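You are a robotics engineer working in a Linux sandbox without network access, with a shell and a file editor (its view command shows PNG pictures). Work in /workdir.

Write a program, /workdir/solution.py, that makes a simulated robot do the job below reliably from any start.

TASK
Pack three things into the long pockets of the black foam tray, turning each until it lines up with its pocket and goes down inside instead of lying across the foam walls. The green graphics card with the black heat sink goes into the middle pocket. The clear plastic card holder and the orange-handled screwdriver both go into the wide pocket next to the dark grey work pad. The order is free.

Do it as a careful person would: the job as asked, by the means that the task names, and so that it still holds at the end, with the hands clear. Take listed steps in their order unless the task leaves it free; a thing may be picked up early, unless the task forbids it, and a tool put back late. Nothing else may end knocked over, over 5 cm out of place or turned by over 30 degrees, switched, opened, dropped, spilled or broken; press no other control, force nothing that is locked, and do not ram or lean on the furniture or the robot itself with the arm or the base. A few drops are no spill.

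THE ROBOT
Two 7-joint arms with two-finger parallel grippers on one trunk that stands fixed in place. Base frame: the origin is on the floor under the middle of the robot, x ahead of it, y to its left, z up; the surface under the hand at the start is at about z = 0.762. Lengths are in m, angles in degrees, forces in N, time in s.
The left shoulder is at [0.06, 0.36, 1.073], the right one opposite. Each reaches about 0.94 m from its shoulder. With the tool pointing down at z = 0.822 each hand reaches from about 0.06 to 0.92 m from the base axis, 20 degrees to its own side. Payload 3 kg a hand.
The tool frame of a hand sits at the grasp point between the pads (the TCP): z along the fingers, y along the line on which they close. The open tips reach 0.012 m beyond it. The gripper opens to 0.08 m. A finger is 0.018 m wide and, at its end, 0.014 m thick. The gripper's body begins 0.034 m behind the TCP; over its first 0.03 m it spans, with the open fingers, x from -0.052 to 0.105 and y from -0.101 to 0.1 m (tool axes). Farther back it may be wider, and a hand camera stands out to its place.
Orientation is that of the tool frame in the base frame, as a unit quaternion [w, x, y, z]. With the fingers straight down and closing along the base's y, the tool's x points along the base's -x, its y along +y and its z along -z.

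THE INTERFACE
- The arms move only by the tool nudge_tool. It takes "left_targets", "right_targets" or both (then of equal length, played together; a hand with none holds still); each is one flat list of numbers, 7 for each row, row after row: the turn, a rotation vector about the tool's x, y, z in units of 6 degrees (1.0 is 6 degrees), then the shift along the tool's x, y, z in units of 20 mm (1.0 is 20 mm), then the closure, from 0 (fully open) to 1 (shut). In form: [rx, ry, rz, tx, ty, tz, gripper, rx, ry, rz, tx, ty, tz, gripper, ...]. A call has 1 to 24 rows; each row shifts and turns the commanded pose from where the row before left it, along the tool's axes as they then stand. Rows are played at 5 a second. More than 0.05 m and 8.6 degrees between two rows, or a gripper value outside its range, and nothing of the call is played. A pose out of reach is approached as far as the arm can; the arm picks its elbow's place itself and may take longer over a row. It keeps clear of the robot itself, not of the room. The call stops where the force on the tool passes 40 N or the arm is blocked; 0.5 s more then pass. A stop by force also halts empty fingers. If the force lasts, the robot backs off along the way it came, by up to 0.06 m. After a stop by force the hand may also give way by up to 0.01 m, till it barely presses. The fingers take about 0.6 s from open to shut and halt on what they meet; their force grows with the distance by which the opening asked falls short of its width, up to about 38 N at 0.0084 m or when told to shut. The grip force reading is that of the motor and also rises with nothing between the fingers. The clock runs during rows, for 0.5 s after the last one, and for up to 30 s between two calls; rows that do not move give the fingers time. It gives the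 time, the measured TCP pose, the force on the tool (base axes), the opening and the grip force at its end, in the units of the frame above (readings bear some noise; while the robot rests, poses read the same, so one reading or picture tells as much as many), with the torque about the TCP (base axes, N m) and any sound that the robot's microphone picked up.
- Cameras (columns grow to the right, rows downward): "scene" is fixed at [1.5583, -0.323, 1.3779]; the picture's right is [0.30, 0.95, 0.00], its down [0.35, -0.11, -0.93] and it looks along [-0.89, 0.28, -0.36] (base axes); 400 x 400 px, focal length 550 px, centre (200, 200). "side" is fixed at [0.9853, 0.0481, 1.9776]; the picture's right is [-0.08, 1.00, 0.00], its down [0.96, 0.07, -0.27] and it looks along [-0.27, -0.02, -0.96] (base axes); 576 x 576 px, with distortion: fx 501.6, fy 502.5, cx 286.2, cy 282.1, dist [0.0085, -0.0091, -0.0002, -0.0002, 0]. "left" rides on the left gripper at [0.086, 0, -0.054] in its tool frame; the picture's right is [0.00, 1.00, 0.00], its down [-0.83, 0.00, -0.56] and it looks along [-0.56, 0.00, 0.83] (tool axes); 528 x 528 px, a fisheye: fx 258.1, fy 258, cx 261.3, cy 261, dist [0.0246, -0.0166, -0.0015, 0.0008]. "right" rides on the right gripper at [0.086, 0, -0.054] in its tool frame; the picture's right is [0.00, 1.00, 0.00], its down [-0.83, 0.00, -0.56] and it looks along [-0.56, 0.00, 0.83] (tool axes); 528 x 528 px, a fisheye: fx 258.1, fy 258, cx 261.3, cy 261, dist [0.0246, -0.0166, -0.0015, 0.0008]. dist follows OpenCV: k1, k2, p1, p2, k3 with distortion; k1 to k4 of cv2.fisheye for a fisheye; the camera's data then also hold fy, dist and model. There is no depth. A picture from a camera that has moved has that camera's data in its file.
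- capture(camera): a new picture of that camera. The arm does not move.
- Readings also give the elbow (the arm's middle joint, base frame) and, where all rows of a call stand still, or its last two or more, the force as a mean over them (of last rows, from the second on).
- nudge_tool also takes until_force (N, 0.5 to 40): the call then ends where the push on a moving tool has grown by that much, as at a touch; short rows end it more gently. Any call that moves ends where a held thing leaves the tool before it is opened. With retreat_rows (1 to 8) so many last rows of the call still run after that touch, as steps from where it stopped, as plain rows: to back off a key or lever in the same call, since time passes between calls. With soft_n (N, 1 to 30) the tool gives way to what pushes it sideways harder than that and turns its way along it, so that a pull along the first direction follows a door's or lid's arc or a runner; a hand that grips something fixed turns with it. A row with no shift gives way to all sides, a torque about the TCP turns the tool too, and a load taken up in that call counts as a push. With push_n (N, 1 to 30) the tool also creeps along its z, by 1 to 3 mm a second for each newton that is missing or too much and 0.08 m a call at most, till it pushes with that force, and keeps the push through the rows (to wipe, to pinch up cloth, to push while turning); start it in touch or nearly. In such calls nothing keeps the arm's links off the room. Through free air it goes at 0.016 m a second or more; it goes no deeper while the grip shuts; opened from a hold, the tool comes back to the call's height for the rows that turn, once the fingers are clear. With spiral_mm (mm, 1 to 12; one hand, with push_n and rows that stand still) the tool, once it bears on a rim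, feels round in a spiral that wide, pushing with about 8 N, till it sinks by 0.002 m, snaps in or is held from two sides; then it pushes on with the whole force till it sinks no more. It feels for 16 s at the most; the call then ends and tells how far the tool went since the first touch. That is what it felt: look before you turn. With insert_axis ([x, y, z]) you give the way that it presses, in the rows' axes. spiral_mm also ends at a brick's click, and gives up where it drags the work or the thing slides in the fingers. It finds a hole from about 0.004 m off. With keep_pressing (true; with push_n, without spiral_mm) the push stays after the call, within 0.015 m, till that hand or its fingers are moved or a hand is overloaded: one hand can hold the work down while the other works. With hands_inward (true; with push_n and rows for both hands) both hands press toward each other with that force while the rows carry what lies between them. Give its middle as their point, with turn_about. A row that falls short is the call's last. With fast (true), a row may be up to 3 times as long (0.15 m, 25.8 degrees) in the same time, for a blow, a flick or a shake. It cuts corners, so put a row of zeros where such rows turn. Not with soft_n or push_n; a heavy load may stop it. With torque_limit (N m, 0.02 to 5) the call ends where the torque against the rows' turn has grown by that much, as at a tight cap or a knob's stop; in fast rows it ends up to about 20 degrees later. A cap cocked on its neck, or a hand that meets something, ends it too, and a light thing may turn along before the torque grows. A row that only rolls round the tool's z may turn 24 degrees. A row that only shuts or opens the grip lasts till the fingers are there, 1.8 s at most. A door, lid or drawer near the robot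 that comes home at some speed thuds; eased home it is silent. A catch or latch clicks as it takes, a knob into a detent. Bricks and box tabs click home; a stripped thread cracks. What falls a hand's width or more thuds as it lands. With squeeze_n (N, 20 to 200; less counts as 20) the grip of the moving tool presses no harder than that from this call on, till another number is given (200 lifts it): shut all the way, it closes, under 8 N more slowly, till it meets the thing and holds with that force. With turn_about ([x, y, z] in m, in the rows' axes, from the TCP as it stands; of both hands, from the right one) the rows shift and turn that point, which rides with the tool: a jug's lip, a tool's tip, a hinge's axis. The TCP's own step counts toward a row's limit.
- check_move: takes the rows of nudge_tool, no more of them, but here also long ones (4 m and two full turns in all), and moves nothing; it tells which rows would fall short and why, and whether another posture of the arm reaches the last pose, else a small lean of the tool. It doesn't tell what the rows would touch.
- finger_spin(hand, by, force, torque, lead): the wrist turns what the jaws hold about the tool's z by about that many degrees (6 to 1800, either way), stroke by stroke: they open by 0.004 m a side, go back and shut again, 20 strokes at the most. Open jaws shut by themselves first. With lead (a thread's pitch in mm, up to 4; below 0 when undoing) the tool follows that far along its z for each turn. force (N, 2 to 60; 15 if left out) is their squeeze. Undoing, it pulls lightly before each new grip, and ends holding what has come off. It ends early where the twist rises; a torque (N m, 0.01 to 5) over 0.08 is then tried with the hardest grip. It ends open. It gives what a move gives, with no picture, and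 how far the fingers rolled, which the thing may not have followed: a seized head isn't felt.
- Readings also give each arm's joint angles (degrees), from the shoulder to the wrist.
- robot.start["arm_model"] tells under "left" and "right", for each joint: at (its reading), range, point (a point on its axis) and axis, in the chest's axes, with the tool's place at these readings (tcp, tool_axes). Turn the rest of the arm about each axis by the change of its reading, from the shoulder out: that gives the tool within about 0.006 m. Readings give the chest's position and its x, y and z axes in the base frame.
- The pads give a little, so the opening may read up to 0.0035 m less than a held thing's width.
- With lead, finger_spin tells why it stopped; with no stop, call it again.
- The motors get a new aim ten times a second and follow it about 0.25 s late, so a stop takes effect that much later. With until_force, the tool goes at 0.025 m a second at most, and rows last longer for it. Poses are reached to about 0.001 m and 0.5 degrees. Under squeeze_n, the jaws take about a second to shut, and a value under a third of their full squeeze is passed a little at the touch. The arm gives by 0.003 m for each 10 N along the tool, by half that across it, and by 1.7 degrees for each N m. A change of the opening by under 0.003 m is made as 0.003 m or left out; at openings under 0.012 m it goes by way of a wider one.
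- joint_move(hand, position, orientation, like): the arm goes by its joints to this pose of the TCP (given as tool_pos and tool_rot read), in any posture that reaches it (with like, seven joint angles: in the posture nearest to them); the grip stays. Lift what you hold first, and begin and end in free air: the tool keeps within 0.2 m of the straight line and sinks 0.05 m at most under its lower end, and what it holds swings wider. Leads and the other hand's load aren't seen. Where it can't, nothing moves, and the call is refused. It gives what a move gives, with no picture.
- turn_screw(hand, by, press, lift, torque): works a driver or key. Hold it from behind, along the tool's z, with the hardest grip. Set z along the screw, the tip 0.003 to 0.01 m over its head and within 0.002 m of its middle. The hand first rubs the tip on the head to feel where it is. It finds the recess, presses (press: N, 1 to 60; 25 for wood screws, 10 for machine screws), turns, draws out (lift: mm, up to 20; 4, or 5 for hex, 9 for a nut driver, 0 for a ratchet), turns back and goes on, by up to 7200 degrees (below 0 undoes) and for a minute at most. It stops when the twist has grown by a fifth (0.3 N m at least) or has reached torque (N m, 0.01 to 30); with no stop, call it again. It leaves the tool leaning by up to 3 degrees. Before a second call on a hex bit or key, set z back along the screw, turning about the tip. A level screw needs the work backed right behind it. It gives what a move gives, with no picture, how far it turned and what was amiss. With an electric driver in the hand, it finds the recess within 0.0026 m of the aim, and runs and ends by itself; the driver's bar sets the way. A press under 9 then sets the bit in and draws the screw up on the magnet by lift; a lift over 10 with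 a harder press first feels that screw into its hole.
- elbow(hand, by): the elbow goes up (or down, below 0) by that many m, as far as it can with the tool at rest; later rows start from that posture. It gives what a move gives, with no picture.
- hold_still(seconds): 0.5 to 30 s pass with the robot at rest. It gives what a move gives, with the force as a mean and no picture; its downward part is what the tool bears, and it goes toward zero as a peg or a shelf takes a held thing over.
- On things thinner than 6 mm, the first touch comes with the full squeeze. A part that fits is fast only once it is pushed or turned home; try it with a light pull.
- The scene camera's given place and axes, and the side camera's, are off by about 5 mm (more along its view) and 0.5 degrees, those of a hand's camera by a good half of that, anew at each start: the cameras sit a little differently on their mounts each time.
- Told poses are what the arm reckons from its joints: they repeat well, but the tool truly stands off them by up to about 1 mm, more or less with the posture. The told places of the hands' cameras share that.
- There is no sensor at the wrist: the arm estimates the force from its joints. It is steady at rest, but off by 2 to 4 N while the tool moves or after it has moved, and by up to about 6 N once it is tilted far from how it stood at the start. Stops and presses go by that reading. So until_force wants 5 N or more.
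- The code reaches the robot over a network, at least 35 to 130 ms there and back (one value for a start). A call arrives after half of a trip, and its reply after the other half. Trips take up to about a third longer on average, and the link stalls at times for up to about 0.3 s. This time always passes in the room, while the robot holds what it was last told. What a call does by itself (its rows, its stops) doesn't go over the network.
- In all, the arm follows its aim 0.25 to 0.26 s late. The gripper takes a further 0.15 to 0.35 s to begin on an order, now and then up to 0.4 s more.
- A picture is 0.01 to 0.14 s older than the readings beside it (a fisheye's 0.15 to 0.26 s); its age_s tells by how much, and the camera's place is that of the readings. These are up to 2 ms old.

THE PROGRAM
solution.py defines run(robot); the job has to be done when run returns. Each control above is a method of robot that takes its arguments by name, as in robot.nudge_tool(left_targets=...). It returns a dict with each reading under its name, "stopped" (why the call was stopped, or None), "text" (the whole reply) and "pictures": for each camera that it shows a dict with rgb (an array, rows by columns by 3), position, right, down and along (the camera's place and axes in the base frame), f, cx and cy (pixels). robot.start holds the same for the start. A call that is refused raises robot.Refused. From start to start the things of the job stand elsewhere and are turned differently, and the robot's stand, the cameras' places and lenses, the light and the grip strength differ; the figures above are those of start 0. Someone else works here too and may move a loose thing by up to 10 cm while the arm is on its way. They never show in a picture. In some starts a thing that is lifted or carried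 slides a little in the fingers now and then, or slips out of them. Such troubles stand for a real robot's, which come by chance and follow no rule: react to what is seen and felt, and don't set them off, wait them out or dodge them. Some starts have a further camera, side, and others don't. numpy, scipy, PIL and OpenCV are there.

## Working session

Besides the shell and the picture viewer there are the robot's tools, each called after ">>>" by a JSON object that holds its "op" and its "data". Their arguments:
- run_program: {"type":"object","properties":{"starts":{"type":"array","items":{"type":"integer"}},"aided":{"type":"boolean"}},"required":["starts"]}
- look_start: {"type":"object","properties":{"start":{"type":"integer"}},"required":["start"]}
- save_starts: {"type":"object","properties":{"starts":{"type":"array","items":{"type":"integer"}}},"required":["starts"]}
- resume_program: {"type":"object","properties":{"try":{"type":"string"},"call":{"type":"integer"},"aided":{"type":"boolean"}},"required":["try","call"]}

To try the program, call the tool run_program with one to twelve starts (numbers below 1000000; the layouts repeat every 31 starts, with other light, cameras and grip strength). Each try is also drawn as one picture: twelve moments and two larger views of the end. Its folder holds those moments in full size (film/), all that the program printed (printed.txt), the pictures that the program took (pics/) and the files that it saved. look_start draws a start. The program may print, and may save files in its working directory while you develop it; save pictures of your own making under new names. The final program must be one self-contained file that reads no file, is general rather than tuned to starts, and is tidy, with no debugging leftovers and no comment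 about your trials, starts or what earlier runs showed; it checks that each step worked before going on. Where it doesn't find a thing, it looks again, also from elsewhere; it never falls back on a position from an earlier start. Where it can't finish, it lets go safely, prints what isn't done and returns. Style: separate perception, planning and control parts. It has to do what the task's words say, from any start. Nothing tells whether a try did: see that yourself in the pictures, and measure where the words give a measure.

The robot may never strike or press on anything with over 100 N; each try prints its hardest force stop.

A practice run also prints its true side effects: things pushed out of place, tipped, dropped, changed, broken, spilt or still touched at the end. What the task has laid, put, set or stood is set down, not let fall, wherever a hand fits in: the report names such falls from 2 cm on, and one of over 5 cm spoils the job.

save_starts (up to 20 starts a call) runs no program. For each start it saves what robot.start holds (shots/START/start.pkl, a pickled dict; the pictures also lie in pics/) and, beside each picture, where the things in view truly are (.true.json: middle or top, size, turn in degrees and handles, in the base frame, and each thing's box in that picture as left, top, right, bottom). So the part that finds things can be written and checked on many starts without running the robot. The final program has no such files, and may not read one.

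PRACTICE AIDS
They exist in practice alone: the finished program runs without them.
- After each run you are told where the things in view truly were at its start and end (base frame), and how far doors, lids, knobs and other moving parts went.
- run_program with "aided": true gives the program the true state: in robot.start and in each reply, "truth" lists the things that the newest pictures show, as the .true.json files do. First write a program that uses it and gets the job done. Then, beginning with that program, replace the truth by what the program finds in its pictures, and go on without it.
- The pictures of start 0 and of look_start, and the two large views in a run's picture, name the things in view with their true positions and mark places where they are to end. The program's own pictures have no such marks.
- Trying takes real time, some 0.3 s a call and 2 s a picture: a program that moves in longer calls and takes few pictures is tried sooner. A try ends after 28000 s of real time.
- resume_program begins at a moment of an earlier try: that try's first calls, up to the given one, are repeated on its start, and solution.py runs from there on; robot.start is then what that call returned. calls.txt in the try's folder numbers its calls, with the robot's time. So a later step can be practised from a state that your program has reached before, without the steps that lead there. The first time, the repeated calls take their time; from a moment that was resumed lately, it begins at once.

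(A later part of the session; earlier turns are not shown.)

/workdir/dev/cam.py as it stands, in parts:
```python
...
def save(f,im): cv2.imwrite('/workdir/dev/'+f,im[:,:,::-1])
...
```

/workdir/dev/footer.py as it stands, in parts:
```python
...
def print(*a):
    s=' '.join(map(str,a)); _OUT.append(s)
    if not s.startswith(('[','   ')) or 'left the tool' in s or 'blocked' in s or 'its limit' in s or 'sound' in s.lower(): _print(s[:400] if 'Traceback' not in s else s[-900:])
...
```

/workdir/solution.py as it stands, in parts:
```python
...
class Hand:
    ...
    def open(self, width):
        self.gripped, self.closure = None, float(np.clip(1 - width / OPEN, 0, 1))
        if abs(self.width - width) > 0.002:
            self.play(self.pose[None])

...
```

View /workdir/dev/m312.png

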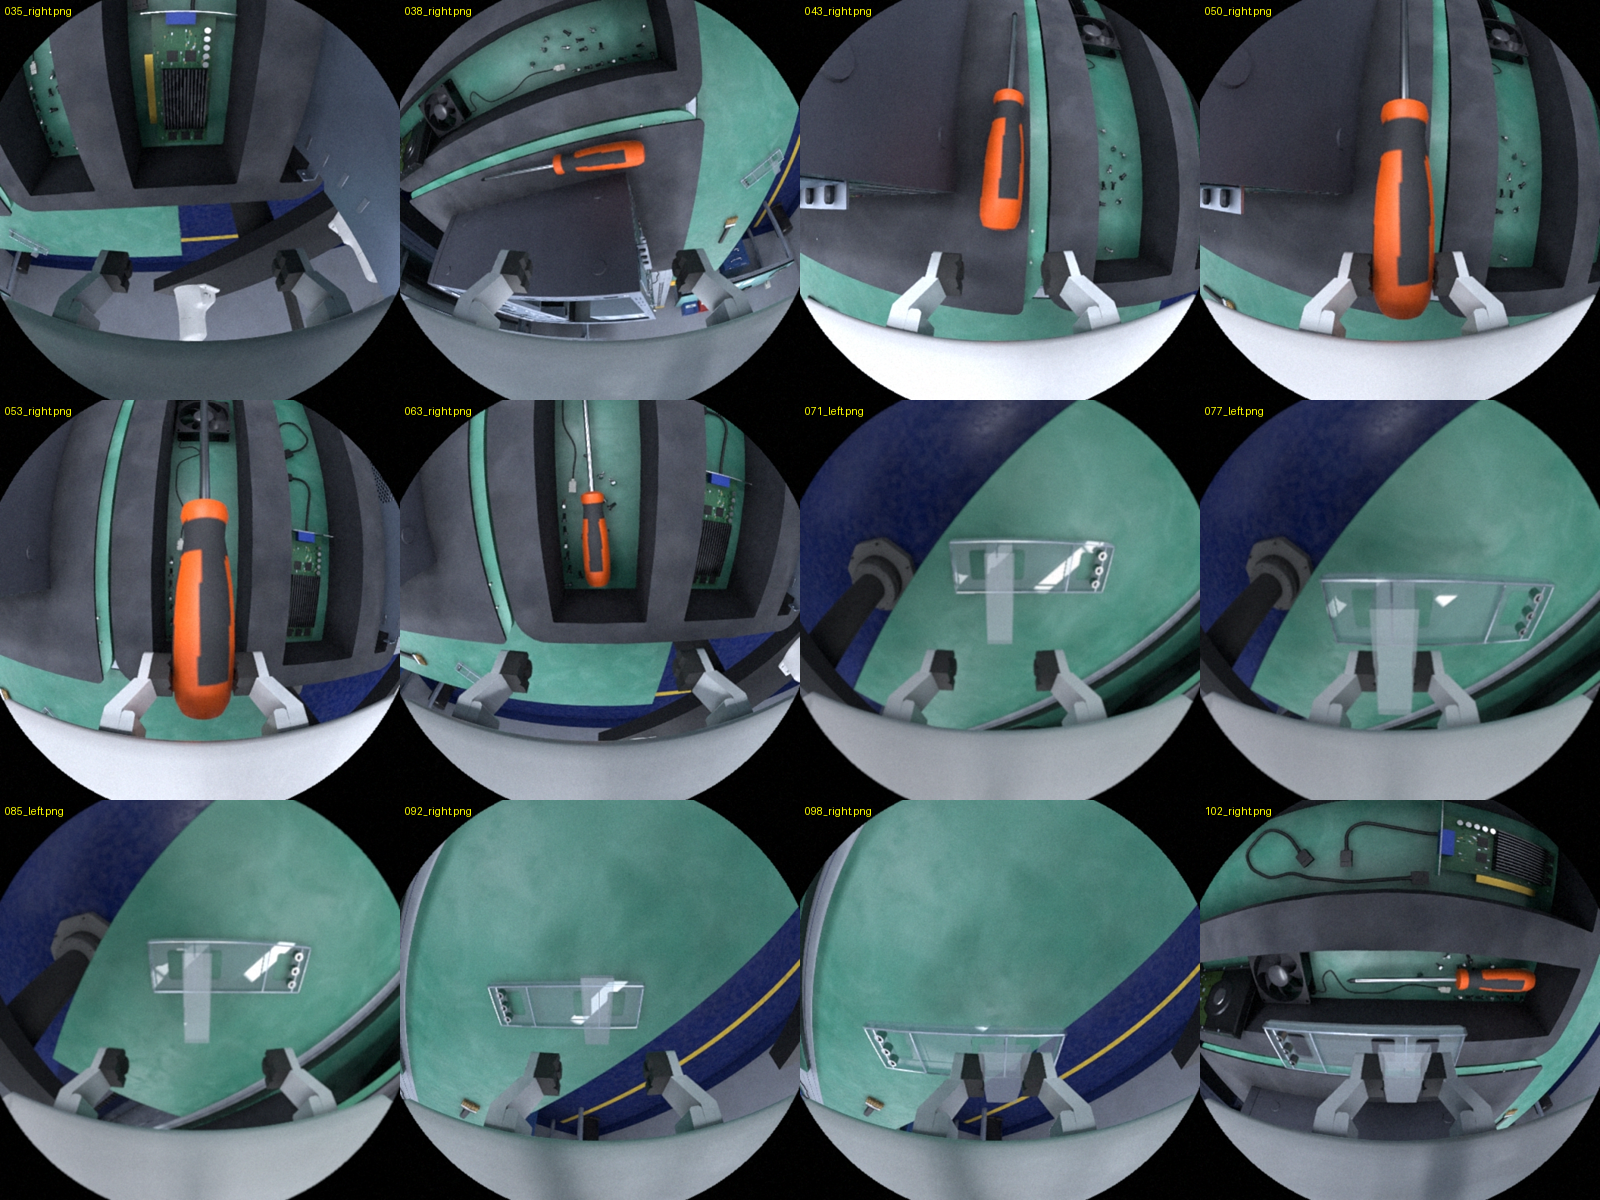

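View /workdir/dev/m317.png

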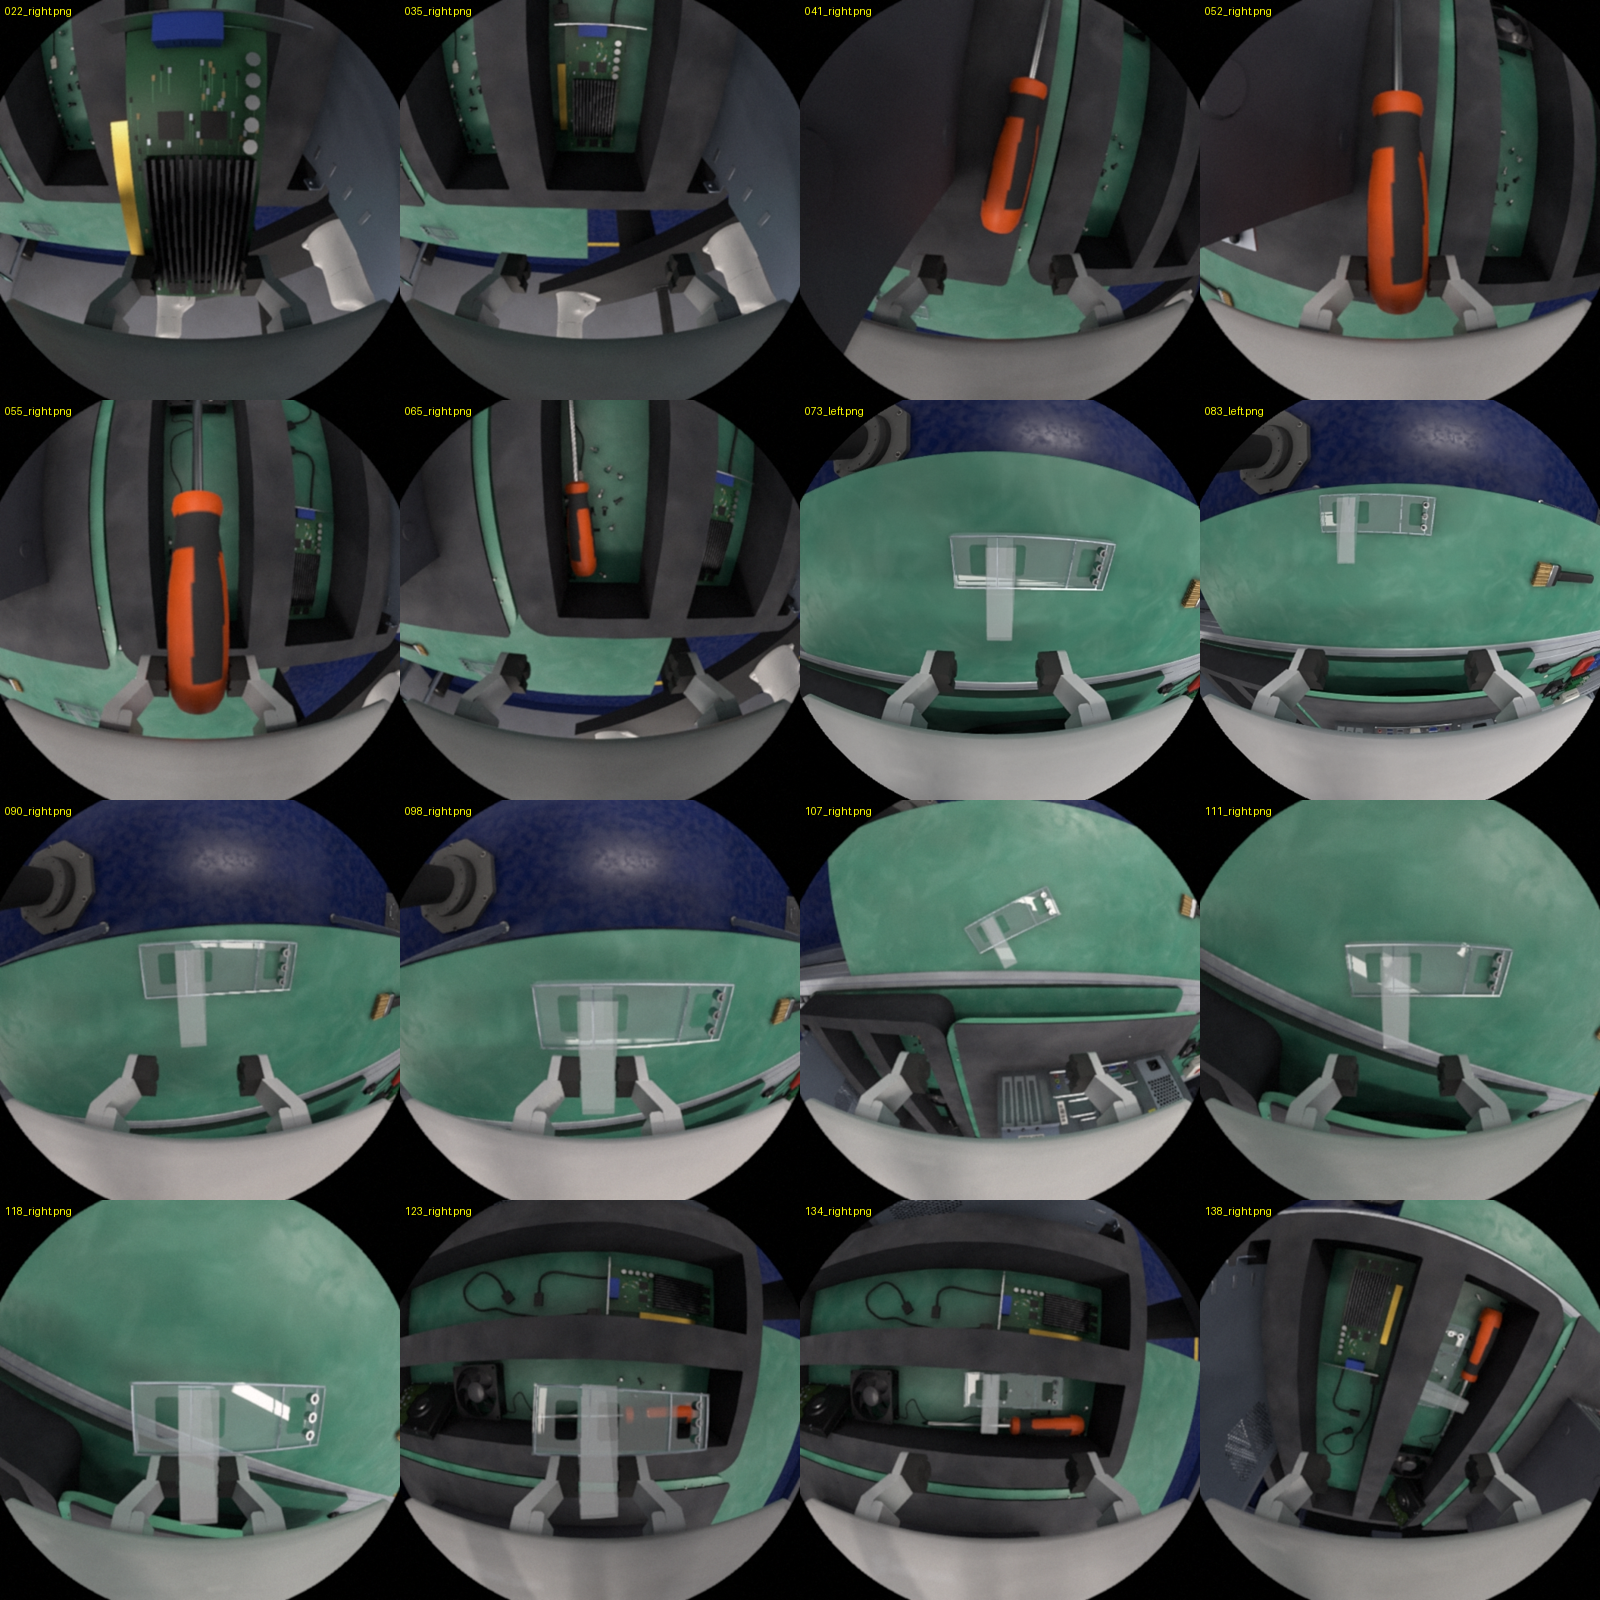

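>>> {"op": "run_program", "data": {"starts": [322,323,324,325,326,327,328,329,330,331,332,333]}}

```text
start 322: the program ran to its end; ended at 285 s after 109 calls; force stops 0; side effects: none; picture: runs/029_start322/film.png
truly, at the start (base frame, m): graphics card middle [0.618, 0.163, 0.77], turned -135.0 degrees; foam tray cable pocket top [0.781, -0.352, 0.777], turned -135.0 degrees; cross screwdriver middle [0.904, -0.093, 0.871], turned -47.0 degrees; foam tray screw pocket top [0.883, -0.251, 0.777], turned -135.0 degrees; clear card holder middle [0.814, 0.226, 0.784], turned 153.0 degrees; side panel middle [0.634, -0.393, 0.935], turned 45.0 degrees; wide drive power plug middle [0.678, -0.271, 0.78], turned 52.0 degrees; drive power cable middle [0.73, -0.319, 0.779]; data plug middle [0.744, -0.259, 0.78], turned 50.0 degrees; narrow supply plug middle [0.782, -0.327, 0.78], turned -46.0 degrees; data plug middle [0.81, -0.365, 0.78], turned -10.0 degrees; data cable middle [0.817, -0.37, 0.779]; card slot cover middle [0.93, 0.054, 0.921], turned -132.0 degrees; fan lead middle [0.879, -0.207, 0.778]; fan rotor middle [0.939, -0.304, 0.791], turned to -0.0 degrees (shut 0.0, open 360.0)
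truly, at the end (base frame, m): graphics card middle [0.644, -0.224, 0.788], turned 134.0 degrees; foam tray cable pocket top [0.781, -0.352, 0.777], turned -135.0 degrees; cross screwdriver middle [0.816, -0.142, 0.794], turned -37.0 degrees; foam tray screw pocket top [0.883, -0.251, 0.777], turned -135.0 degrees; clear card holder middle [0.85, -0.228, 0.804], turned -137.0 degrees; side panel middle [0.634, -0.393, 0.935], turned 45.0 degrees
truly, parts that move: fan rotor turns from 0 (shut) to 360 (open) degrees: -0 at the start, -0 to -0 on the way, -0 at the end; processor fan rotor turns from 0 (shut) to 360 (open) degrees: -0 at the start, -0 to -0 on the way, -0 at the end; power supply fan rotor turns from 0 (shut) to 360 (open) degrees: 0 at the start, 0 to 0 on the way, 0 at the end
Trouble with the card holder: it has slipped.
All three things are packed.

start 323: the program ran to its end; ended at 317 s after 122 calls; force stops 0; side effects: none; picture: runs/029_start323/film.png
truly, at the start (base frame, m): graphics card middle [0.618, 0.092, 0.77], turned -135.0 degrees; foam tray cable pocket top [0.781, -0.423, 0.777], turned -135.0 degrees; cross screwdriver middle [0.904, -0.164, 0.871], turned -47.0 degrees; foam tray screw pocket top [0.882, -0.322, 0.777], turned -135.0 degrees; clear card holder middle [0.772, 0.212, 0.784], turned 77.0 degrees; side panel middle [0.634, -0.464, 0.935], turned 45.0 degrees; wide drive power plug middle [0.678, -0.342, 0.78], turned 52.0 degrees; drive power cable middle [0.73, -0.389, 0.779]; data plug middle [0.744, -0.33, 0.78], turned 50.0 degrees; narrow supply plug middle [0.782, -0.398, 0.78], turned -46.0 degrees; card slot cover middle [0.93, -0.017, 0.921], turned -132.0 degrees
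truly, at the end (base frame, m): graphics card middle [0.644, -0.293, 0.788], turned 136.0 degrees; foam tray cable pocket top [0.781, -0.423, 0.777], turned -135.0 degrees; cross screwdriver middle [0.791, -0.238, 0.789], turned -49.0 degrees; foam tray screw pocket top [0.882, -0.322, 0.777], turned -135.0 degrees; clear card holder middle [0.851, -0.292, 0.81], turned -133.0 degrees; side panel middle [0.634, -0.464, 0.935], turned 45.0 degrees
truly, parts that move: fan rotor turns from 0 (shut) to 360 (open) degrees: -0 at the start, -0 to -0 on the way, -0 at the end; processor fan rotor turns from 0 (shut) to 360 (open) degrees: -0 at the start, -0 to -0 on the way, -0 at the end; power supply fan rotor turns from 0 (shut) to 360 (open) degrees: 0 at the start, 0 to 0 on the way, 0 at the end
Trouble with the card holder: it has slipped.
Trouble with the card holder: it has slipped.
All three things are packed.

start 324: the program ran to its end; ended at 274 s after 109 calls; force stops 0; side effects: none; picture: runs/029_start324/film.png
truly, at the start (base frame, m): graphics card middle [0.583, 0.057, 0.77], turned -135.0 degrees; foam tray cable pocket top [0.746, -0.459, 0.777], turned -135.0 degrees; cross screwdriver middle [0.869, -0.199, 0.871], turned -47.0 degrees; foam tray screw pocket top [0.847, -0.357, 0.777], turned -135.0 degrees; clear card holder middle [0.705, 0.16, 0.784], turned -75.0 degrees; side panel middle [0.599, -0.499, 0.935], turned 45.0 degrees; wide drive power plug middle [0.643, -0.377, 0.78], turned 52.0 degrees; data plug middle [0.708, -0.365, 0.78], turned 50.0 degrees; drive power cable middle [0.694, -0.425, 0.779]
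truly, at the end (base frame, m): graphics card middle [0.616, -0.323, 0.788], turned 132.0 degrees; foam tray cable pocket top [0.746, -0.459, 0.777], turned -135.0 degrees; cross screwdriver middle [0.773, -0.257, 0.802], turned -31.0 degrees; foam tray screw pocket top [0.847, -0.357, 0.777], turned -135.0 degrees; clear card holder middle [0.808, -0.321, 0.803], turned 47.0 degrees; side panel middle [0.599, -0.499, 0.935], turned 45.0 degrees
truly, parts that move: fan rotor turns from 0 (shut) to 360 (open) degrees: -0 at the start, -0 to -0 on the way, -0 at the end; processor fan rotor turns from 0 (shut) to 360 (open) degrees: -0 at the start, -0 to -0 on the way, -0 at the end; power supply fan rotor turns from 0 (shut) to 360 (open) degrees: 0 at the start, 0 to 0 on the way, 0 at the end
Trouble with the card holder: it is no longer where it was.
All three things are packed.

start 325: the program ran to its end; ended at 236 s after 90 calls; force stops 0; side effects: none; picture: runs/029_start325/film.png
truly, at the start (base frame, m): graphics card middle [0.654, 0.128, 0.77], turned -135.0 degrees; foam tray cable pocket top [0.816, -0.388, 0.777], turned -135.0 degrees; cross screwdriver middle [0.94, -0.129, 0.871], turned -47.0 degrees; foam tray screw pocket top [0.918, -0.286, 0.777], turned -135.0 degrees; clear card holder middle [0.84, 0.234, 0.784], turned -128.0 degrees; side panel middle [0.67, -0.429, 0.935], turned 45.0 degrees; wide drive power plug middle [0.713, -0.306, 0.78], turned 52.0 degrees; card slot cover middle [0.965, 0.019, 0.921], turned -132.0 degrees; data plug middle [0.779, -0.294, 0.78], turned 50.0 degrees; drive power cable middle [0.765, -0.354, 0.779]
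truly, at the end (base frame, m): graphics card middle [0.685, -0.256, 0.788], turned 134.0 degrees; foam tray cable pocket top [0.816, -0.388, 0.777], turned -135.0 degrees; cross screwdriver middle [0.833, -0.207, 0.788], turned -45.0 degrees; foam tray screw pocket top [0.918, -0.286, 0.777], turned -135.0 degrees; clear card holder middle [0.881, -0.253, 0.811], turned -135.0 degrees; side panel middle [0.67, -0.429, 0.935], turned 45.0 degrees
truly, parts that move: fan rotor turns from 0 (shut) to 360 (open) degrees: -0 at the start, -0 to -0 on the way, -0 at the end; processor fan rotor turns from 0 (shut) to 360 (open) degrees: -0 at the start, -0 to -0 on the way, -0 at the end; power supply fan rotor turns from 0 (shut) to 360 (open) degrees: 0 at the start, 0 to 0 on the way, 0 at the end
All three things are packed.

start 326: the program ran to its end; ended at 251 s after 95 calls; force stops 0; side effects: none; picture: runs/029_start326/film.png
truly, at the start (base frame, m): graphics card middle [0.654, 0.128, 0.77], turned -135.0 degrees; foam tray cable pocket top [0.816, -0.388, 0.777], turned -135.0 degrees; cross screwdriver middle [0.94, -0.128, 0.871], turned -47.0 degrees; foam tray screw pocket top [0.918, -0.286, 0.777], turned -135.0 degrees; clear card holder middle [0.855, 0.271, 0.784], turned 17.0 degrees; side panel middle [0.67, -0.429, 0.935], turned 45.0 degrees; wide drive power plug middle [0.713, -0.306, 0.78], turned 52.0 degrees; drive power cable middle [0.765, -0.354, 0.779]; data plug middle [0.779, -0.294, 0.78], turned 50.0 degrees; narrow supply plug middle [0.817, -0.363, 0.78], turned -46.0 degrees; data plug middle [0.845, -0.401, 0.78], turned -10.0 degrees; data cable middle [0.852, -0.406, 0.779]
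truly, at the end (base frame, m): graphics card middle [0.68, -0.262, 0.788], turned 133.0 degrees; foam tray cable pocket top [0.816, -0.388, 0.777], turned -135.0 degrees; cross screwdriver middle [0.841, -0.178, 0.79], turned -33.0 degrees; foam tray screw pocket top [0.918, -0.286, 0.777], turned -135.0 degrees; clear card holder middle [0.876, -0.253, 0.805], turned -136.0 degrees; side panel middle [0.67, -0.429, 0.935], turned 45.0 degrees
truly, parts that move: fan rotor turns from 0 (shut) to 360 (open) degrees: -0 at the start, -0 to -0 on the way, -0 at the end; processor fan rotor turns from 0 (shut) to 360 (open) degrees: -0 at the start, -0 to -0 on the way, -0 at the end
All three things are packed.

start 327: the program ran to its end; ended at 354 s after 144 calls; force stops 0; side effects: none; picture: runs/029_start327/film.png
truly, at the start (base frame, m): graphics card middle [0.583, 0.057, 0.77], turned -135.0 degrees; foam tray cable pocket top [0.746, -0.459, 0.777], turned -135.0 degrees; cross screwdriver middle [0.869, -0.199, 0.871], turned -47.0 degrees; foam tray screw pocket top [0.847, -0.357, 0.777], turned -135.0 degrees; clear card holder middle [0.779, 0.163, 0.784], turned 105.0 degrees; side panel middle [0.599, -0.499, 0.935], turned 45.0 degrees; wide drive power plug middle [0.643, -0.377, 0.78], turned 52.0 degrees; data plug middle [0.708, -0.365, 0.78], turned 50.0 degrees; drive power cable middle [0.694, -0.425, 0.779]
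truly, at the end (base frame, m): graphics card middle [0.612, -0.328, 0.788], turned 135.0 degrees; foam tray cable pocket top [0.746, -0.459, 0.777], turned -135.0 degrees; cross screwdriver middle [0.77, -0.267, 0.792], turned -41.0 degrees; foam tray screw pocket top [0.847, -0.357, 0.777], turned -135.0 degrees; clear card holder middle [0.813, -0.326, 0.801], turned 47.0 degrees; side panel middle [0.599, -0.499, 0.935], turned 45.0 degrees
truly, parts that move: fan rotor turns from 0 (shut) to 360 (open) degrees: -0 at the start, -0 to -0 on the way, -0 at the end; processor fan rotor turns from 0 (shut) to 360 (open) degrees: -0 at the start, -0 to -0 on the way, -0 at the end; power supply fan rotor turns from 0 (shut) to 360 (open) degrees: 0 at the start, 0 to 0 on the way, 0 at the end
Trouble with the card holder: it has slipped.
Trouble with the card holder: it has slipped.
Trouble with the card holder: it has slipped.
All three things are packed.

start 328: the program ran to its end; ended at 207 s after 78 calls; force stops 0; side effects: none; picture: runs/029_start328/film.png
truly, at the start (base frame, m): graphics card middle [0.654, 0.057, 0.77], turned -135.0 degrees; foam tray cable pocket top [0.816, -0.458, 0.777], turned -135.0 degrees; cross screwdriver middle [0.94, -0.199, 0.871], turned -47.0 degrees; foam tray screw pocket top [0.918, -0.357, 0.777], turned -135.0 degrees; clear card holder middle [0.802, 0.08, 0.784], turned -136.0 degrees; side panel middle [0.67, -0.499, 0.935], turned 45.0 degrees; wide drive power plug middle [0.714, -0.377, 0.78], turned 52.0 degrees
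truly, at the end (base frame, m): graphics card middle [0.686, -0.325, 0.788], turned 134.0 degrees; foam tray cable pocket top [0.816, -0.458, 0.777], turned -135.0 degrees; cross screwdriver middle [0.826, -0.269, 0.79], turned -63.0 degrees; foam tray screw pocket top [0.918, -0.357, 0.777], turned -135.0 degrees; clear card holder middle [0.879, -0.317, 0.809], turned -137.0 degrees; side panel middle [0.67, -0.499, 0.935], turned 45.0 degrees
truly, parts that move: fan rotor turns from 0 (shut) to 360 (open) degrees: -0 at the start, -0 to -0 on the way, -0 at the end; processor fan rotor turns from 0 (shut) to 360 (open) degrees: -0 at the start, -0 to -0 on the way, -0 at the end
All three things are packed.

start 329: the program ran to its end; ended at 245 s after 94 calls; force stops 0; side effects: none; picture: runs/029_start329/film.png
truly, at the start (base frame, m): graphics card middle [0.618, 0.092, 0.77], turned -135.0 degrees; foam tray cable pocket top [0.781, -0.423, 0.777], turned -135.0 degrees; cross screwdriver middle [0.904, -0.164, 0.871], turned -47.0 degrees; foam tray screw pocket top [0.882, -0.322, 0.777], turned -135.0 degrees; clear card holder middle [0.816, 0.159, 0.784], turned -104.0 degrees; side panel middle [0.634, -0.464, 0.935], turned 45.0 degrees; wide drive power plug middle [0.678, -0.342, 0.78], turned 52.0 degrees
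truly, at the end (base frame, m): graphics card middle [0.646, -0.294, 0.788], turned 135.0 degrees; foam tray cable pocket top [0.781, -0.423, 0.777], turned -135.0 degrees; cross screwdriver middle [0.792, -0.22, 0.789], turned -40.0 degrees; foam tray screw pocket top [0.882, -0.322, 0.777], turned -135.0 degrees; clear card holder middle [0.848, -0.297, 0.805], turned -134.0 degrees; side panel middle [0.634, -0.464, 0.935], turned 45.0 degrees
truly, parts that move: fan rotor turns from 0 (shut) to 360 (open) degrees: -0 at the start, -0 to -0 on the way, -0 at the end; processor fan rotor turns from 0 (shut) to 360 (open) degrees: -0 at the start, -0 to -0 on the way, -0 at the end; power supply fan rotor turns from 0 (shut) to 360 (open) degrees: 0 at the start, 0 to 0 on the way, 0 at the end
All three things are packed.

start 330: the program ran to its end; ended at 274 s after 106 calls; force stops 0; side effects: none; picture: runs/029_start330/film.png
truly, at the start (base frame, m): graphics card middle [0.654, 0.128, 0.77], turned -135.0 degrees; foam tray cable pocket top [0.816, -0.388, 0.777], turned -135.0 degrees; cross screwdriver middle [0.94, -0.128, 0.871], turned -47.0 degrees; foam tray screw pocket top [0.918, -0.286, 0.777], turned -135.0 degrees; clear card holder middle [0.753, 0.226, 0.784], turned -55.0 degrees; side panel middle [0.67, -0.429, 0.935], turned 45.0 degrees; wide drive power plug middle [0.713, -0.306, 0.78], turned 52.0 degrees; data plug middle [0.779, -0.294, 0.78], turned 50.0 degrees; drive power cable middle [0.765, -0.354, 0.779]
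truly, at the end (base frame, m): graphics card middle [0.685, -0.255, 0.788], turned 135.0 degrees; foam tray cable pocket top [0.816, -0.388, 0.777], turned -135.0 degrees; cross screwdriver middle [0.833, -0.207, 0.789], turned -48.0 degrees; foam tray screw pocket top [0.918, -0.286, 0.777], turned -135.0 degrees; clear card holder middle [0.879, -0.249, 0.811], turned -135.0 degrees; side panel middle [0.67, -0.429, 0.935], turned 45.0 degrees
truly, parts that move: fan rotor turns from 0 (shut) to 360 (open) degrees: -0 at the start, -0 to -0 on the way, -0 at the end; processor fan rotor turns from 0 (shut) to 360 (open) degrees: -0 at the start, -0 to -0 on the way, -0 at the end
Trouble with the card holder: it has slipped.
All three things are packed.

start 331: the program ran to its end; ended at 224 s after 83 calls; force stops 0; side effects: none; picture: runs/029_start331/film.png
truly, at the start (base frame, m): graphics card middle [0.583, 0.057, 0.77], turned -135.0 degrees; foam tray cable pocket top [0.746, -0.458, 0.777], turned -135.0 degrees; cross screwdriver middle [0.869, -0.199, 0.871], turned -47.0 degrees; foam tray screw pocket top [0.847, -0.357, 0.777], turned -135.0 degrees; clear card holder middle [0.705, 0.09, 0.784], turned -122.0 degrees; side panel middle [0.599, -0.499, 0.935], turned 45.0 degrees; wide drive power plug middle [0.643, -0.377, 0.78], turned 52.0 degrees; data plug middle [0.708, -0.365, 0.78], turned 50.0 degrees; drive power cable middle [0.694, -0.425, 0.779]; narrow supply plug middle [0.746, -0.433, 0.78], turned -46.0 degrees; data plug middle [0.774, -0.471, 0.78], turned -10.0 degrees; data cable middle [0.782, -0.476, 0.779]
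truly, at the end (base frame, m): graphics card middle [0.614, -0.325, 0.788], turned 133.0 degrees; foam tray cable pocket top [0.746, -0.458, 0.777], turned -135.0 degrees; cross screwdriver middle [0.759, -0.267, 0.79], turned -52.0 degrees; foam tray screw pocket top [0.847, -0.357, 0.777], turned -135.0 degrees; clear card holder middle [0.817, -0.329, 0.809], turned -135.0 degrees; side panel middle [0.599, -0.499, 0.935], turned 45.0 degrees
truly, parts that move: fan rotor turns from 0 (shut) to 360 (open) degrees: -0 at the start, -0 to -0 on the way, -0 at the end; processor fan rotor turns from 0 (shut) to 360 (open) degrees: -0 at the start, -0 to -0 on the way, -0 at the end; power supply fan rotor turns from 0 (shut) to 360 (open) degrees: 0 at the start, 0 to 0 on the way, 0 at the end
Trouble with the card holder: it is no longer where it was.
All three things are packed.

start 332: the program ran to its end; ended at 253 s after 93 calls; force stops 0; side effects: none; picture: runs/029_start332/film.png
truly, at the start (base frame, m): graphics card middle [0.618, 0.163, 0.77], turned -135.0 degrees; foam tray cable pocket top [0.781, -0.352, 0.777], turned -135.0 degrees; cross screwdriver middle [0.904, -0.093, 0.871], turned -47.0 degrees; foam tray screw pocket top [0.883, -0.251, 0.777], turned -135.0 degrees; clear card holder middle [0.845, 0.292, 0.784], turned 26.0 degrees; side panel middle [0.634, -0.393, 0.935], turned 45.0 degrees; wide drive power plug middle [0.678, -0.271, 0.78], turned 52.0 degrees; drive power cable middle [0.73, -0.319, 0.779]; data plug middle [0.744, -0.259, 0.78], turned 50.0 degrees; narrow supply plug middle [0.782, -0.327, 0.78], turned -46.0 degrees; card slot cover middle [0.93, 0.054, 0.921], turned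 -132.0 degrees; data plug middle [0.81, -0.365, 0.78], turned -10.0 degrees; data cable middle [0.817, -0.37, 0.779]; fan plug middle [0.808, -0.135, 0.78], turned 42.0 degrees; fan lead middle [0.879, -0.207, 0.778]; fan rotor middle [0.939, -0.304, 0.791], turned to -0.0 degrees (shut 0.0, open 360.0)
truly, at the end (base frame, m): graphics card middle [0.644, -0.228, 0.788], turned 135.0 degrees; foam tray cable pocket top [0.781, -0.352, 0.777], turned -135.0 degrees; cross screwdriver middle [0.816, -0.148, 0.796], turned -48.0 degrees; foam tray screw pocket top [0.883, -0.251, 0.777], turned -135.0 degrees; clear card holder middle [0.788, -0.168, 0.806], turned 47.0 degrees; side panel middle [0.634, -0.393, 0.935], turned 45.0 degrees
truly, parts that move: fan rotor turns from 0 (shut) to 360 (open) degrees: -0 at the start, -0 to -0 on the way, -0 at the end; processor fan rotor turns from 0 (shut) to 360 (open) degrees: -0 at the start, -0 to -0 on the way, -0 at the end; power supply fan rotor turns from 0 (shut) to 360 (open) degrees: 0 at the start, 0 to 0 on the way, 0 at the end
All three things are packed.

start 333: the program ran to its end; ended at 245 s after 93 calls; force stops 0; side effects: none; picture: runs/029_start333/film.png
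truly, at the start (base frame, m): graphics card middle [0.654, 0.128, 0.77], turned -135.0 degrees; foam tray cable pocket top [0.816, -0.388, 0.777], turned -135.0 degrees; cross screwdriver middle [0.94, -0.129, 0.871], turned -47.0 degrees; foam tray screw pocket top [0.918, -0.286, 0.777], turned -135.0 degrees; clear card holder middle [0.788, 0.211, 0.784], turned 88.0 degrees; side panel middle [0.67, -0.429, 0.935], turned 45.0 degrees; wide drive power plug middle [0.713, -0.306, 0.78], turned 52.0 degrees; card slot cover middle [0.965, 0.019, 0.921], turned -132.0 degrees; drive power cable middle [0.765, -0.354, 0.779]; data plug middle [0.779, -0.294, 0.78], turned 50.0 degrees
truly, at the end (base frame, m): graphics card middle [0.685, -0.273, 0.788], turned 137.0 degrees; foam tray cable pocket top [0.816, -0.388, 0.777], turned -135.0 degrees; cross screwdriver middle [0.861, -0.197, 0.794], turned -50.0 degrees; foam tray screw pocket top [0.918, -0.286, 0.777], turned -135.0 degrees; clear card holder middle [0.823, -0.202, 0.806], turned 49.0 degrees; side panel middle [0.67, -0.429, 0.935], turned 45.0 degrees
truly, parts that move: fan rotor turns from 0 (shut) to 360 (open) degrees: -0 at the start, -0 to -0 on the way, -0 at the end; processor fan rotor turns from 0 (shut) to 360 (open) degrees: -0 at the start, -0 to -0 on the way, -0 at the end; power supply fan rotor turns from 0 (shut) to 360 (open) degrees: 0 at the start, 0 to 0 on the way, 0 at the end
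All three things are packed.
```

```bash
cd /workdir/dev && cat ends2.py && python3 ends2.py 029 && ls -la m.png
```

```text
from lg import *
import os,json
def pic(f):
    j=json.load(open(f[:-4]+'.json')); j['rgb']=cv2.imread(f)[...,::-1].copy(); return j
def last(d):
    fs=sorted(f for f in glob.glob(d+'/pics/*.png') if f.endswith(('left.png','right.png'))); return fs[-1]
ims=[]
for r in sys.argv[1:]:
  for d in sorted(glob.glob(f'/workdir/runs/{int(r):03d}_*')):
    im=cv2.imread(last(d))[...,::-1][20:380,40:490]; im=(255*(im/255)**.75).astype(np.uint8).copy()
    cv2.putText(im,d.split('start')[1],(5,20),0,.6,(255,255,0),1); ims.append(im)
sheet(ims,4)
-rw-r--r-- 1 agent agent 3116650 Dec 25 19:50 m.png
```

View /workdir/dev/m.png

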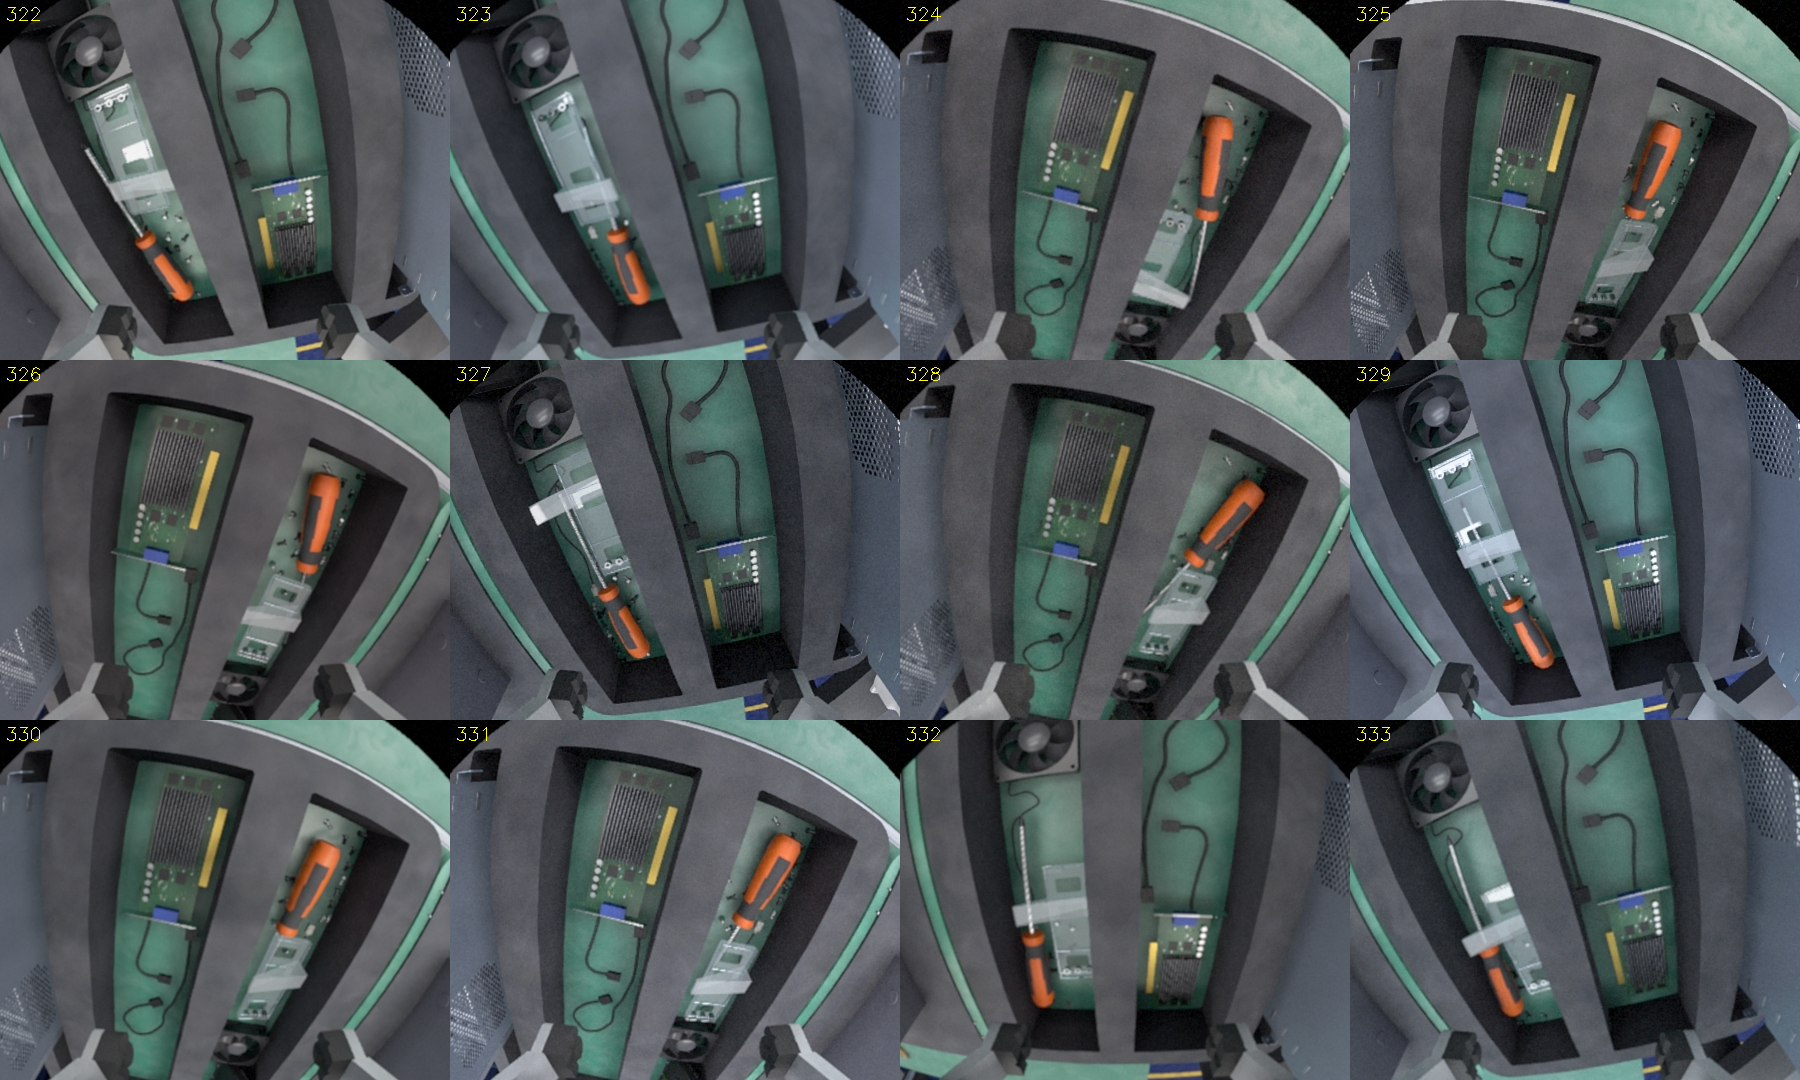

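```bash
cd /workdir && python3 - <<'E'
from PIL import Image, ImageDraw
import glob
def sheet(names, out, W=5, S=330):
    ims=[]
    for n in names:
        im=Image.open(n).convert('RGB').resize((S,S)); ImageDraw.Draw(im).text((5,5),n.split('start')[1].replace('/pics',''),fill=(255,255,0)); ims.append(im)
    H=(len(ims)+W-1)//W
    s=Image.new('RGB',(S*W,S*H))
    for i,im in enumerate(ims): s.paste(im,(S*(i%W),S*(i//W)))
    s.save(out)
f=sorted(glob.glob('runs/029_start327/pics/*.png')); print([x.split('/')[-1] for x in f])
sheet(f[-15:],'dev/m327.png')
E
tail -75 runs/029_start327/calls.txt | awk '{printf "%s:%s:%s  ", $1,$2,substr($4,1,3)}'; echo; grep -n "def card_holder" -A62 solution.py
```

```text
['000_left.png', '000_right.png', '000_scene.png', '000_side.png', '005_right.png', '009_right.png', '016_right.png', '022_right.png', '035_right.png', '042_right.png', '048_right.png', '055_right.png', '059_right.png', '069_right.png', '077_left.png', '083_left.png', '090_left.png', '094_left.png', '100_left.png', '109_left.png', '115_right.png', '122_right.png', '130_right.png', '133_right.png', '146_right.png', '149_right.png', '155_right.png', '161_right.png', '170_right.png', '172_right.png']
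70:178.4:cap  71:187.0:nud  72:188.6:nud  73:188.7:cap  74:192.3:nud  75:196.1:nud  76:198.0:nud  77:201.4:nud  78:201.6:cap  79:203.9:nud  80:206.2:nud  81:207.4:nud  82:211.6:nud  83:212.8:nud  84:216.2:nud  85:217.6:nud  86:217.7:cap  87:225.8:nud  88:231.2:nud  89:232.3:elb  90:233.7:nud  91:233.8:cap  92:236.7:nud  93:237.8:elb  94:241.8:nud  95:243.0:nud  96:246.4:nud  97:246.5:cap  98:249.4:nud  99:251.1:nud  100:251.9:nud  101:253.3:nud  102:255.1:nud  103:256.5:nud  104:256.8:cap  105:262.5:nud  106:263.7:nud  107:263.8:cap  108:266.4:nud  109:270.4:nud  110:272.1:nud  111:274.1:nud  112:274.9:nud  113:276.5:nud  114:279.0:nud  115:282.6:nud  116:283.9:elb  117:285.3:nud  118:285.4:cap  119:293.1:nud  120:294.3:nud  121:294.4:cap  122:297.1:nud  123:300.9:nud  124:302.7:nud  125:306.1:nud  126:306.2:cap  127:312.7:nud  128:313.7:nud  129:317.8:nud  130:319.1:elb  131:319.2:cap  132:321.2:nud  133:326.7:nud  134:328.7:nud  135:329.9:nud  136:335.3:nud  137:336.5:nud  138:337.7:nud  139:337.9:cap  140:342.9:nud  141:343.0:cap  142:347.9:nud  143:352.5:nud  144:353.6:elb  
351:def card_holder():
352-    """A plate with a rim, and a V-shaped spring strip that stands out over one side."""
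353-    plate, strip = ((-0.0685, 0.0685), (-0.012, 0.0355)), (-0.0392, -0.019)
354-    tip, ends = (-0.038, 0.044), ((0.033, 0.031), (0.033, 0.005))
355-    outline = Outline(0.005).box("pale", *plate, 0.0095, depth=0.0007)
356-    outline.line("pale", (0.031, -0.012, 0.0095), (0.031, 0.0355, 0.0095), (1, 0, 0), 0)
357-    held_outline = Outline(0.005)
358-    for y, side in zip(plate[1], (-1, 1)):  # both flanks of the rim and of two ribs, and the feet of the walls
359-        held_outline.box("clear", (-0.0673, 0.0688), (-0.0113, 0.0348), 0.0095, depth=0, hole=side < 0)
360-        held_outline.line("clear", (-0.0673, y, 0.0015), (0.0688, y, 0.0015), (0, side, -1), 0.01)
361-        for x in (-0.031, 0.0305):
362-            held_outline.line("clear", (x, -0.0113, 0.0095), (x, 0.0348, 0.0095), (side, 0, 0), 0)
363-    for edges, cue in ((outline, "pale"), (held_outline, "clear")):
364-        edges.line(cue, (strip[0], *tip), (strip[1], *tip), (0, -1, 0))
365-        for xs in ((-0.0535, -0.04), (0.04, 0.0535)):
366-            edges.box(cue, xs, (-0.002, 0.0255), 0.002, hole=True)
367-        for (x, side), end in itertools.product(zip(strip, (-1, 1)), ends):
368-            edges.line(cue, (x, *tip), (x, *end), (side, 0, 0), 0.01)
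369-    skin = np.vstack([block(*plate, (0, 0.01), 0.003, faces=True)]
370-                     + [np.linspace((x, *tip), (x, *end), 25) for x in steps(strip, 0.003) for end in ends])
371-    upturned, on_edge = turn("YX", (13, -170)), turn("x", -93)
372-    by_strip, by_plate, over = (0.02, 0.045), (0.0475, 0.068), turn("x", 180)
373-    ways = [(shift(-0.029, -0.008, 0.035) @ turn("z", 90), range(-56, 41, 8), by_strip, 0.0),
374-            (shift(0.012, 0.012, 0.015), range(-40, 41, 8), by_plate, 0.4),
375-            (shift(0.0, 0.012, 0.002) @ over, range(-40, 41, 8), by_plate, 0.4),
376-            (shift(-0.029, -0.018, 0.036) @ turn("ZY", (90, -90)), range(-32, 33, 16), by_strip, 1.0),
377-            (shift(-0.029, -0.026, 0.0305) @ turn("ZY", (90, -165)), range(-8, 33, 8), (0.02, 0.038), 2.0)]
378-    for end, side in itertools.product((-1, 1), (np.eye(4), over)):
379-        ways.append((shift(0.055 * end, 0.012, 0.005) @ side @ turn("y", 40 * end), (-25, 0, 25), by_plate, 4.0))
380-    grasps = [grasp_at(place, lean, *jaws, cost + (lean / 25) ** 2 + (roll / 5.5) ** 2, roll)
381-              for place, leans, jaws, cost in ways for lean in leans for roll in (-13, -6, 0, 6, 13)]
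382-    return Thing("card holder", WIDE_POCKET, outline, skin, np.array([0.0, 0.01, 0.008]),
383-                 [np.eye(4), upturned, on_edge], grasps, 0.6, wobble=2.5, held_outline=held_outline)
384-
385-
386-def screwdriver():
387-    """Its origin is the middle of the handle, its x axis points to the tip."""
388-    profile = ((-0.055, 0.0115), (-0.053, 0.0135), (-0.043, 0.0158), (-0.015, 0.016), (0.005, 0.015),
389-               (0.023, 0.0128), (0.043, 0.0135), (0.053, 0.0135), (0.054, 0.003), (0.187, 0.003))
390-    outline = RoundOutline(0.004)
391-    for s in (-1, 1):
392-        for (x0, r0), (x1, r1) in zip(profile[1:5], profile[2:6]):
393-            outline.line("orange", (x0, s * r0, 0), (x1, s * r1, 0), (0, s, 0), 0.006)
394-        outline.line("orange", (0.043, s * 0.0135, 0), (0.052, s * 0.0135, 0), (0, s, 0), 0.01)
395-        outline.line("orange", (-0.055, s * 0.011, -0.006), (-0.055, 0, -0.0125), (-1, 0, -0.5), 0.01)
396-        outline.line("orange", (0.053, s * 0.011, 0.007), (0.053, 0, 0.013), (1, 0, 0.5), 0.004)
397-        outline.line("orange", (0.042, s * 0.01, -0.007), (0.042, 0, -0.0125), (-1, 0, 0), 0.004)
398-    for x, s in zip((0.06, 0.085, 0.11, 0.135, 0.16), itertools.cycle((-1, 1))):
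399-        outline.line("any", (x, s * 0.003, 0), (x + 0.016, s * 0.003, 0), (0, s, 0), 0.003)
400-    xs = steps((-0.055, 0.187), 0.003)
401-    skin = np.array([(x, r * np.cos(a), r * np.sin(a)) for x, r in zip(xs, np.interp(xs, *zip(*profile)))
402-                     for a in np.radians(np.arange(0, 360, 30 if r > 0.005 else 90))])
403-    grasps = [grasp_at(shift(x), -lean, 0.031, opening,
404-                       cost + tightness + (lean / 45) ** 2 + (skew / 9) ** 2 + (roll / 8) ** 2,
405-                       roll, skew, aside, rise=0.003 + 0.0004 * abs(roll))
406-              for x, cost in ((-0.042, 3.0), (-0.037, 1.2), (-0.032, 0.5), (-0.012, 0.0))
407-              for lean in (0, 15, 30, 38, 45, 52) for skew in (-8, 0, 4, 8, 12) for roll in (-13, -8, 0, 4, 8, 13)
408-              for opening, aside, tightness in ((0.06, 0.0, 0.0), (0.043, 0.0, 0.85), (0.043, -0.003, 3.0))]
409-    return Thing("screwdriver", WIDE_POCKET, outline, skin, np.array([0.015, 0.0, 0.0]), [turn("y", 2.5)],
410-                 grasps, 0.55, blind_side=-8.0, swing=40.0, wobble=10.0)
411-
412-
413-MARGINS = np.array([-0.003, 0.001, 0.002, 0.003, 0.005, 0.008, 0.016])
```

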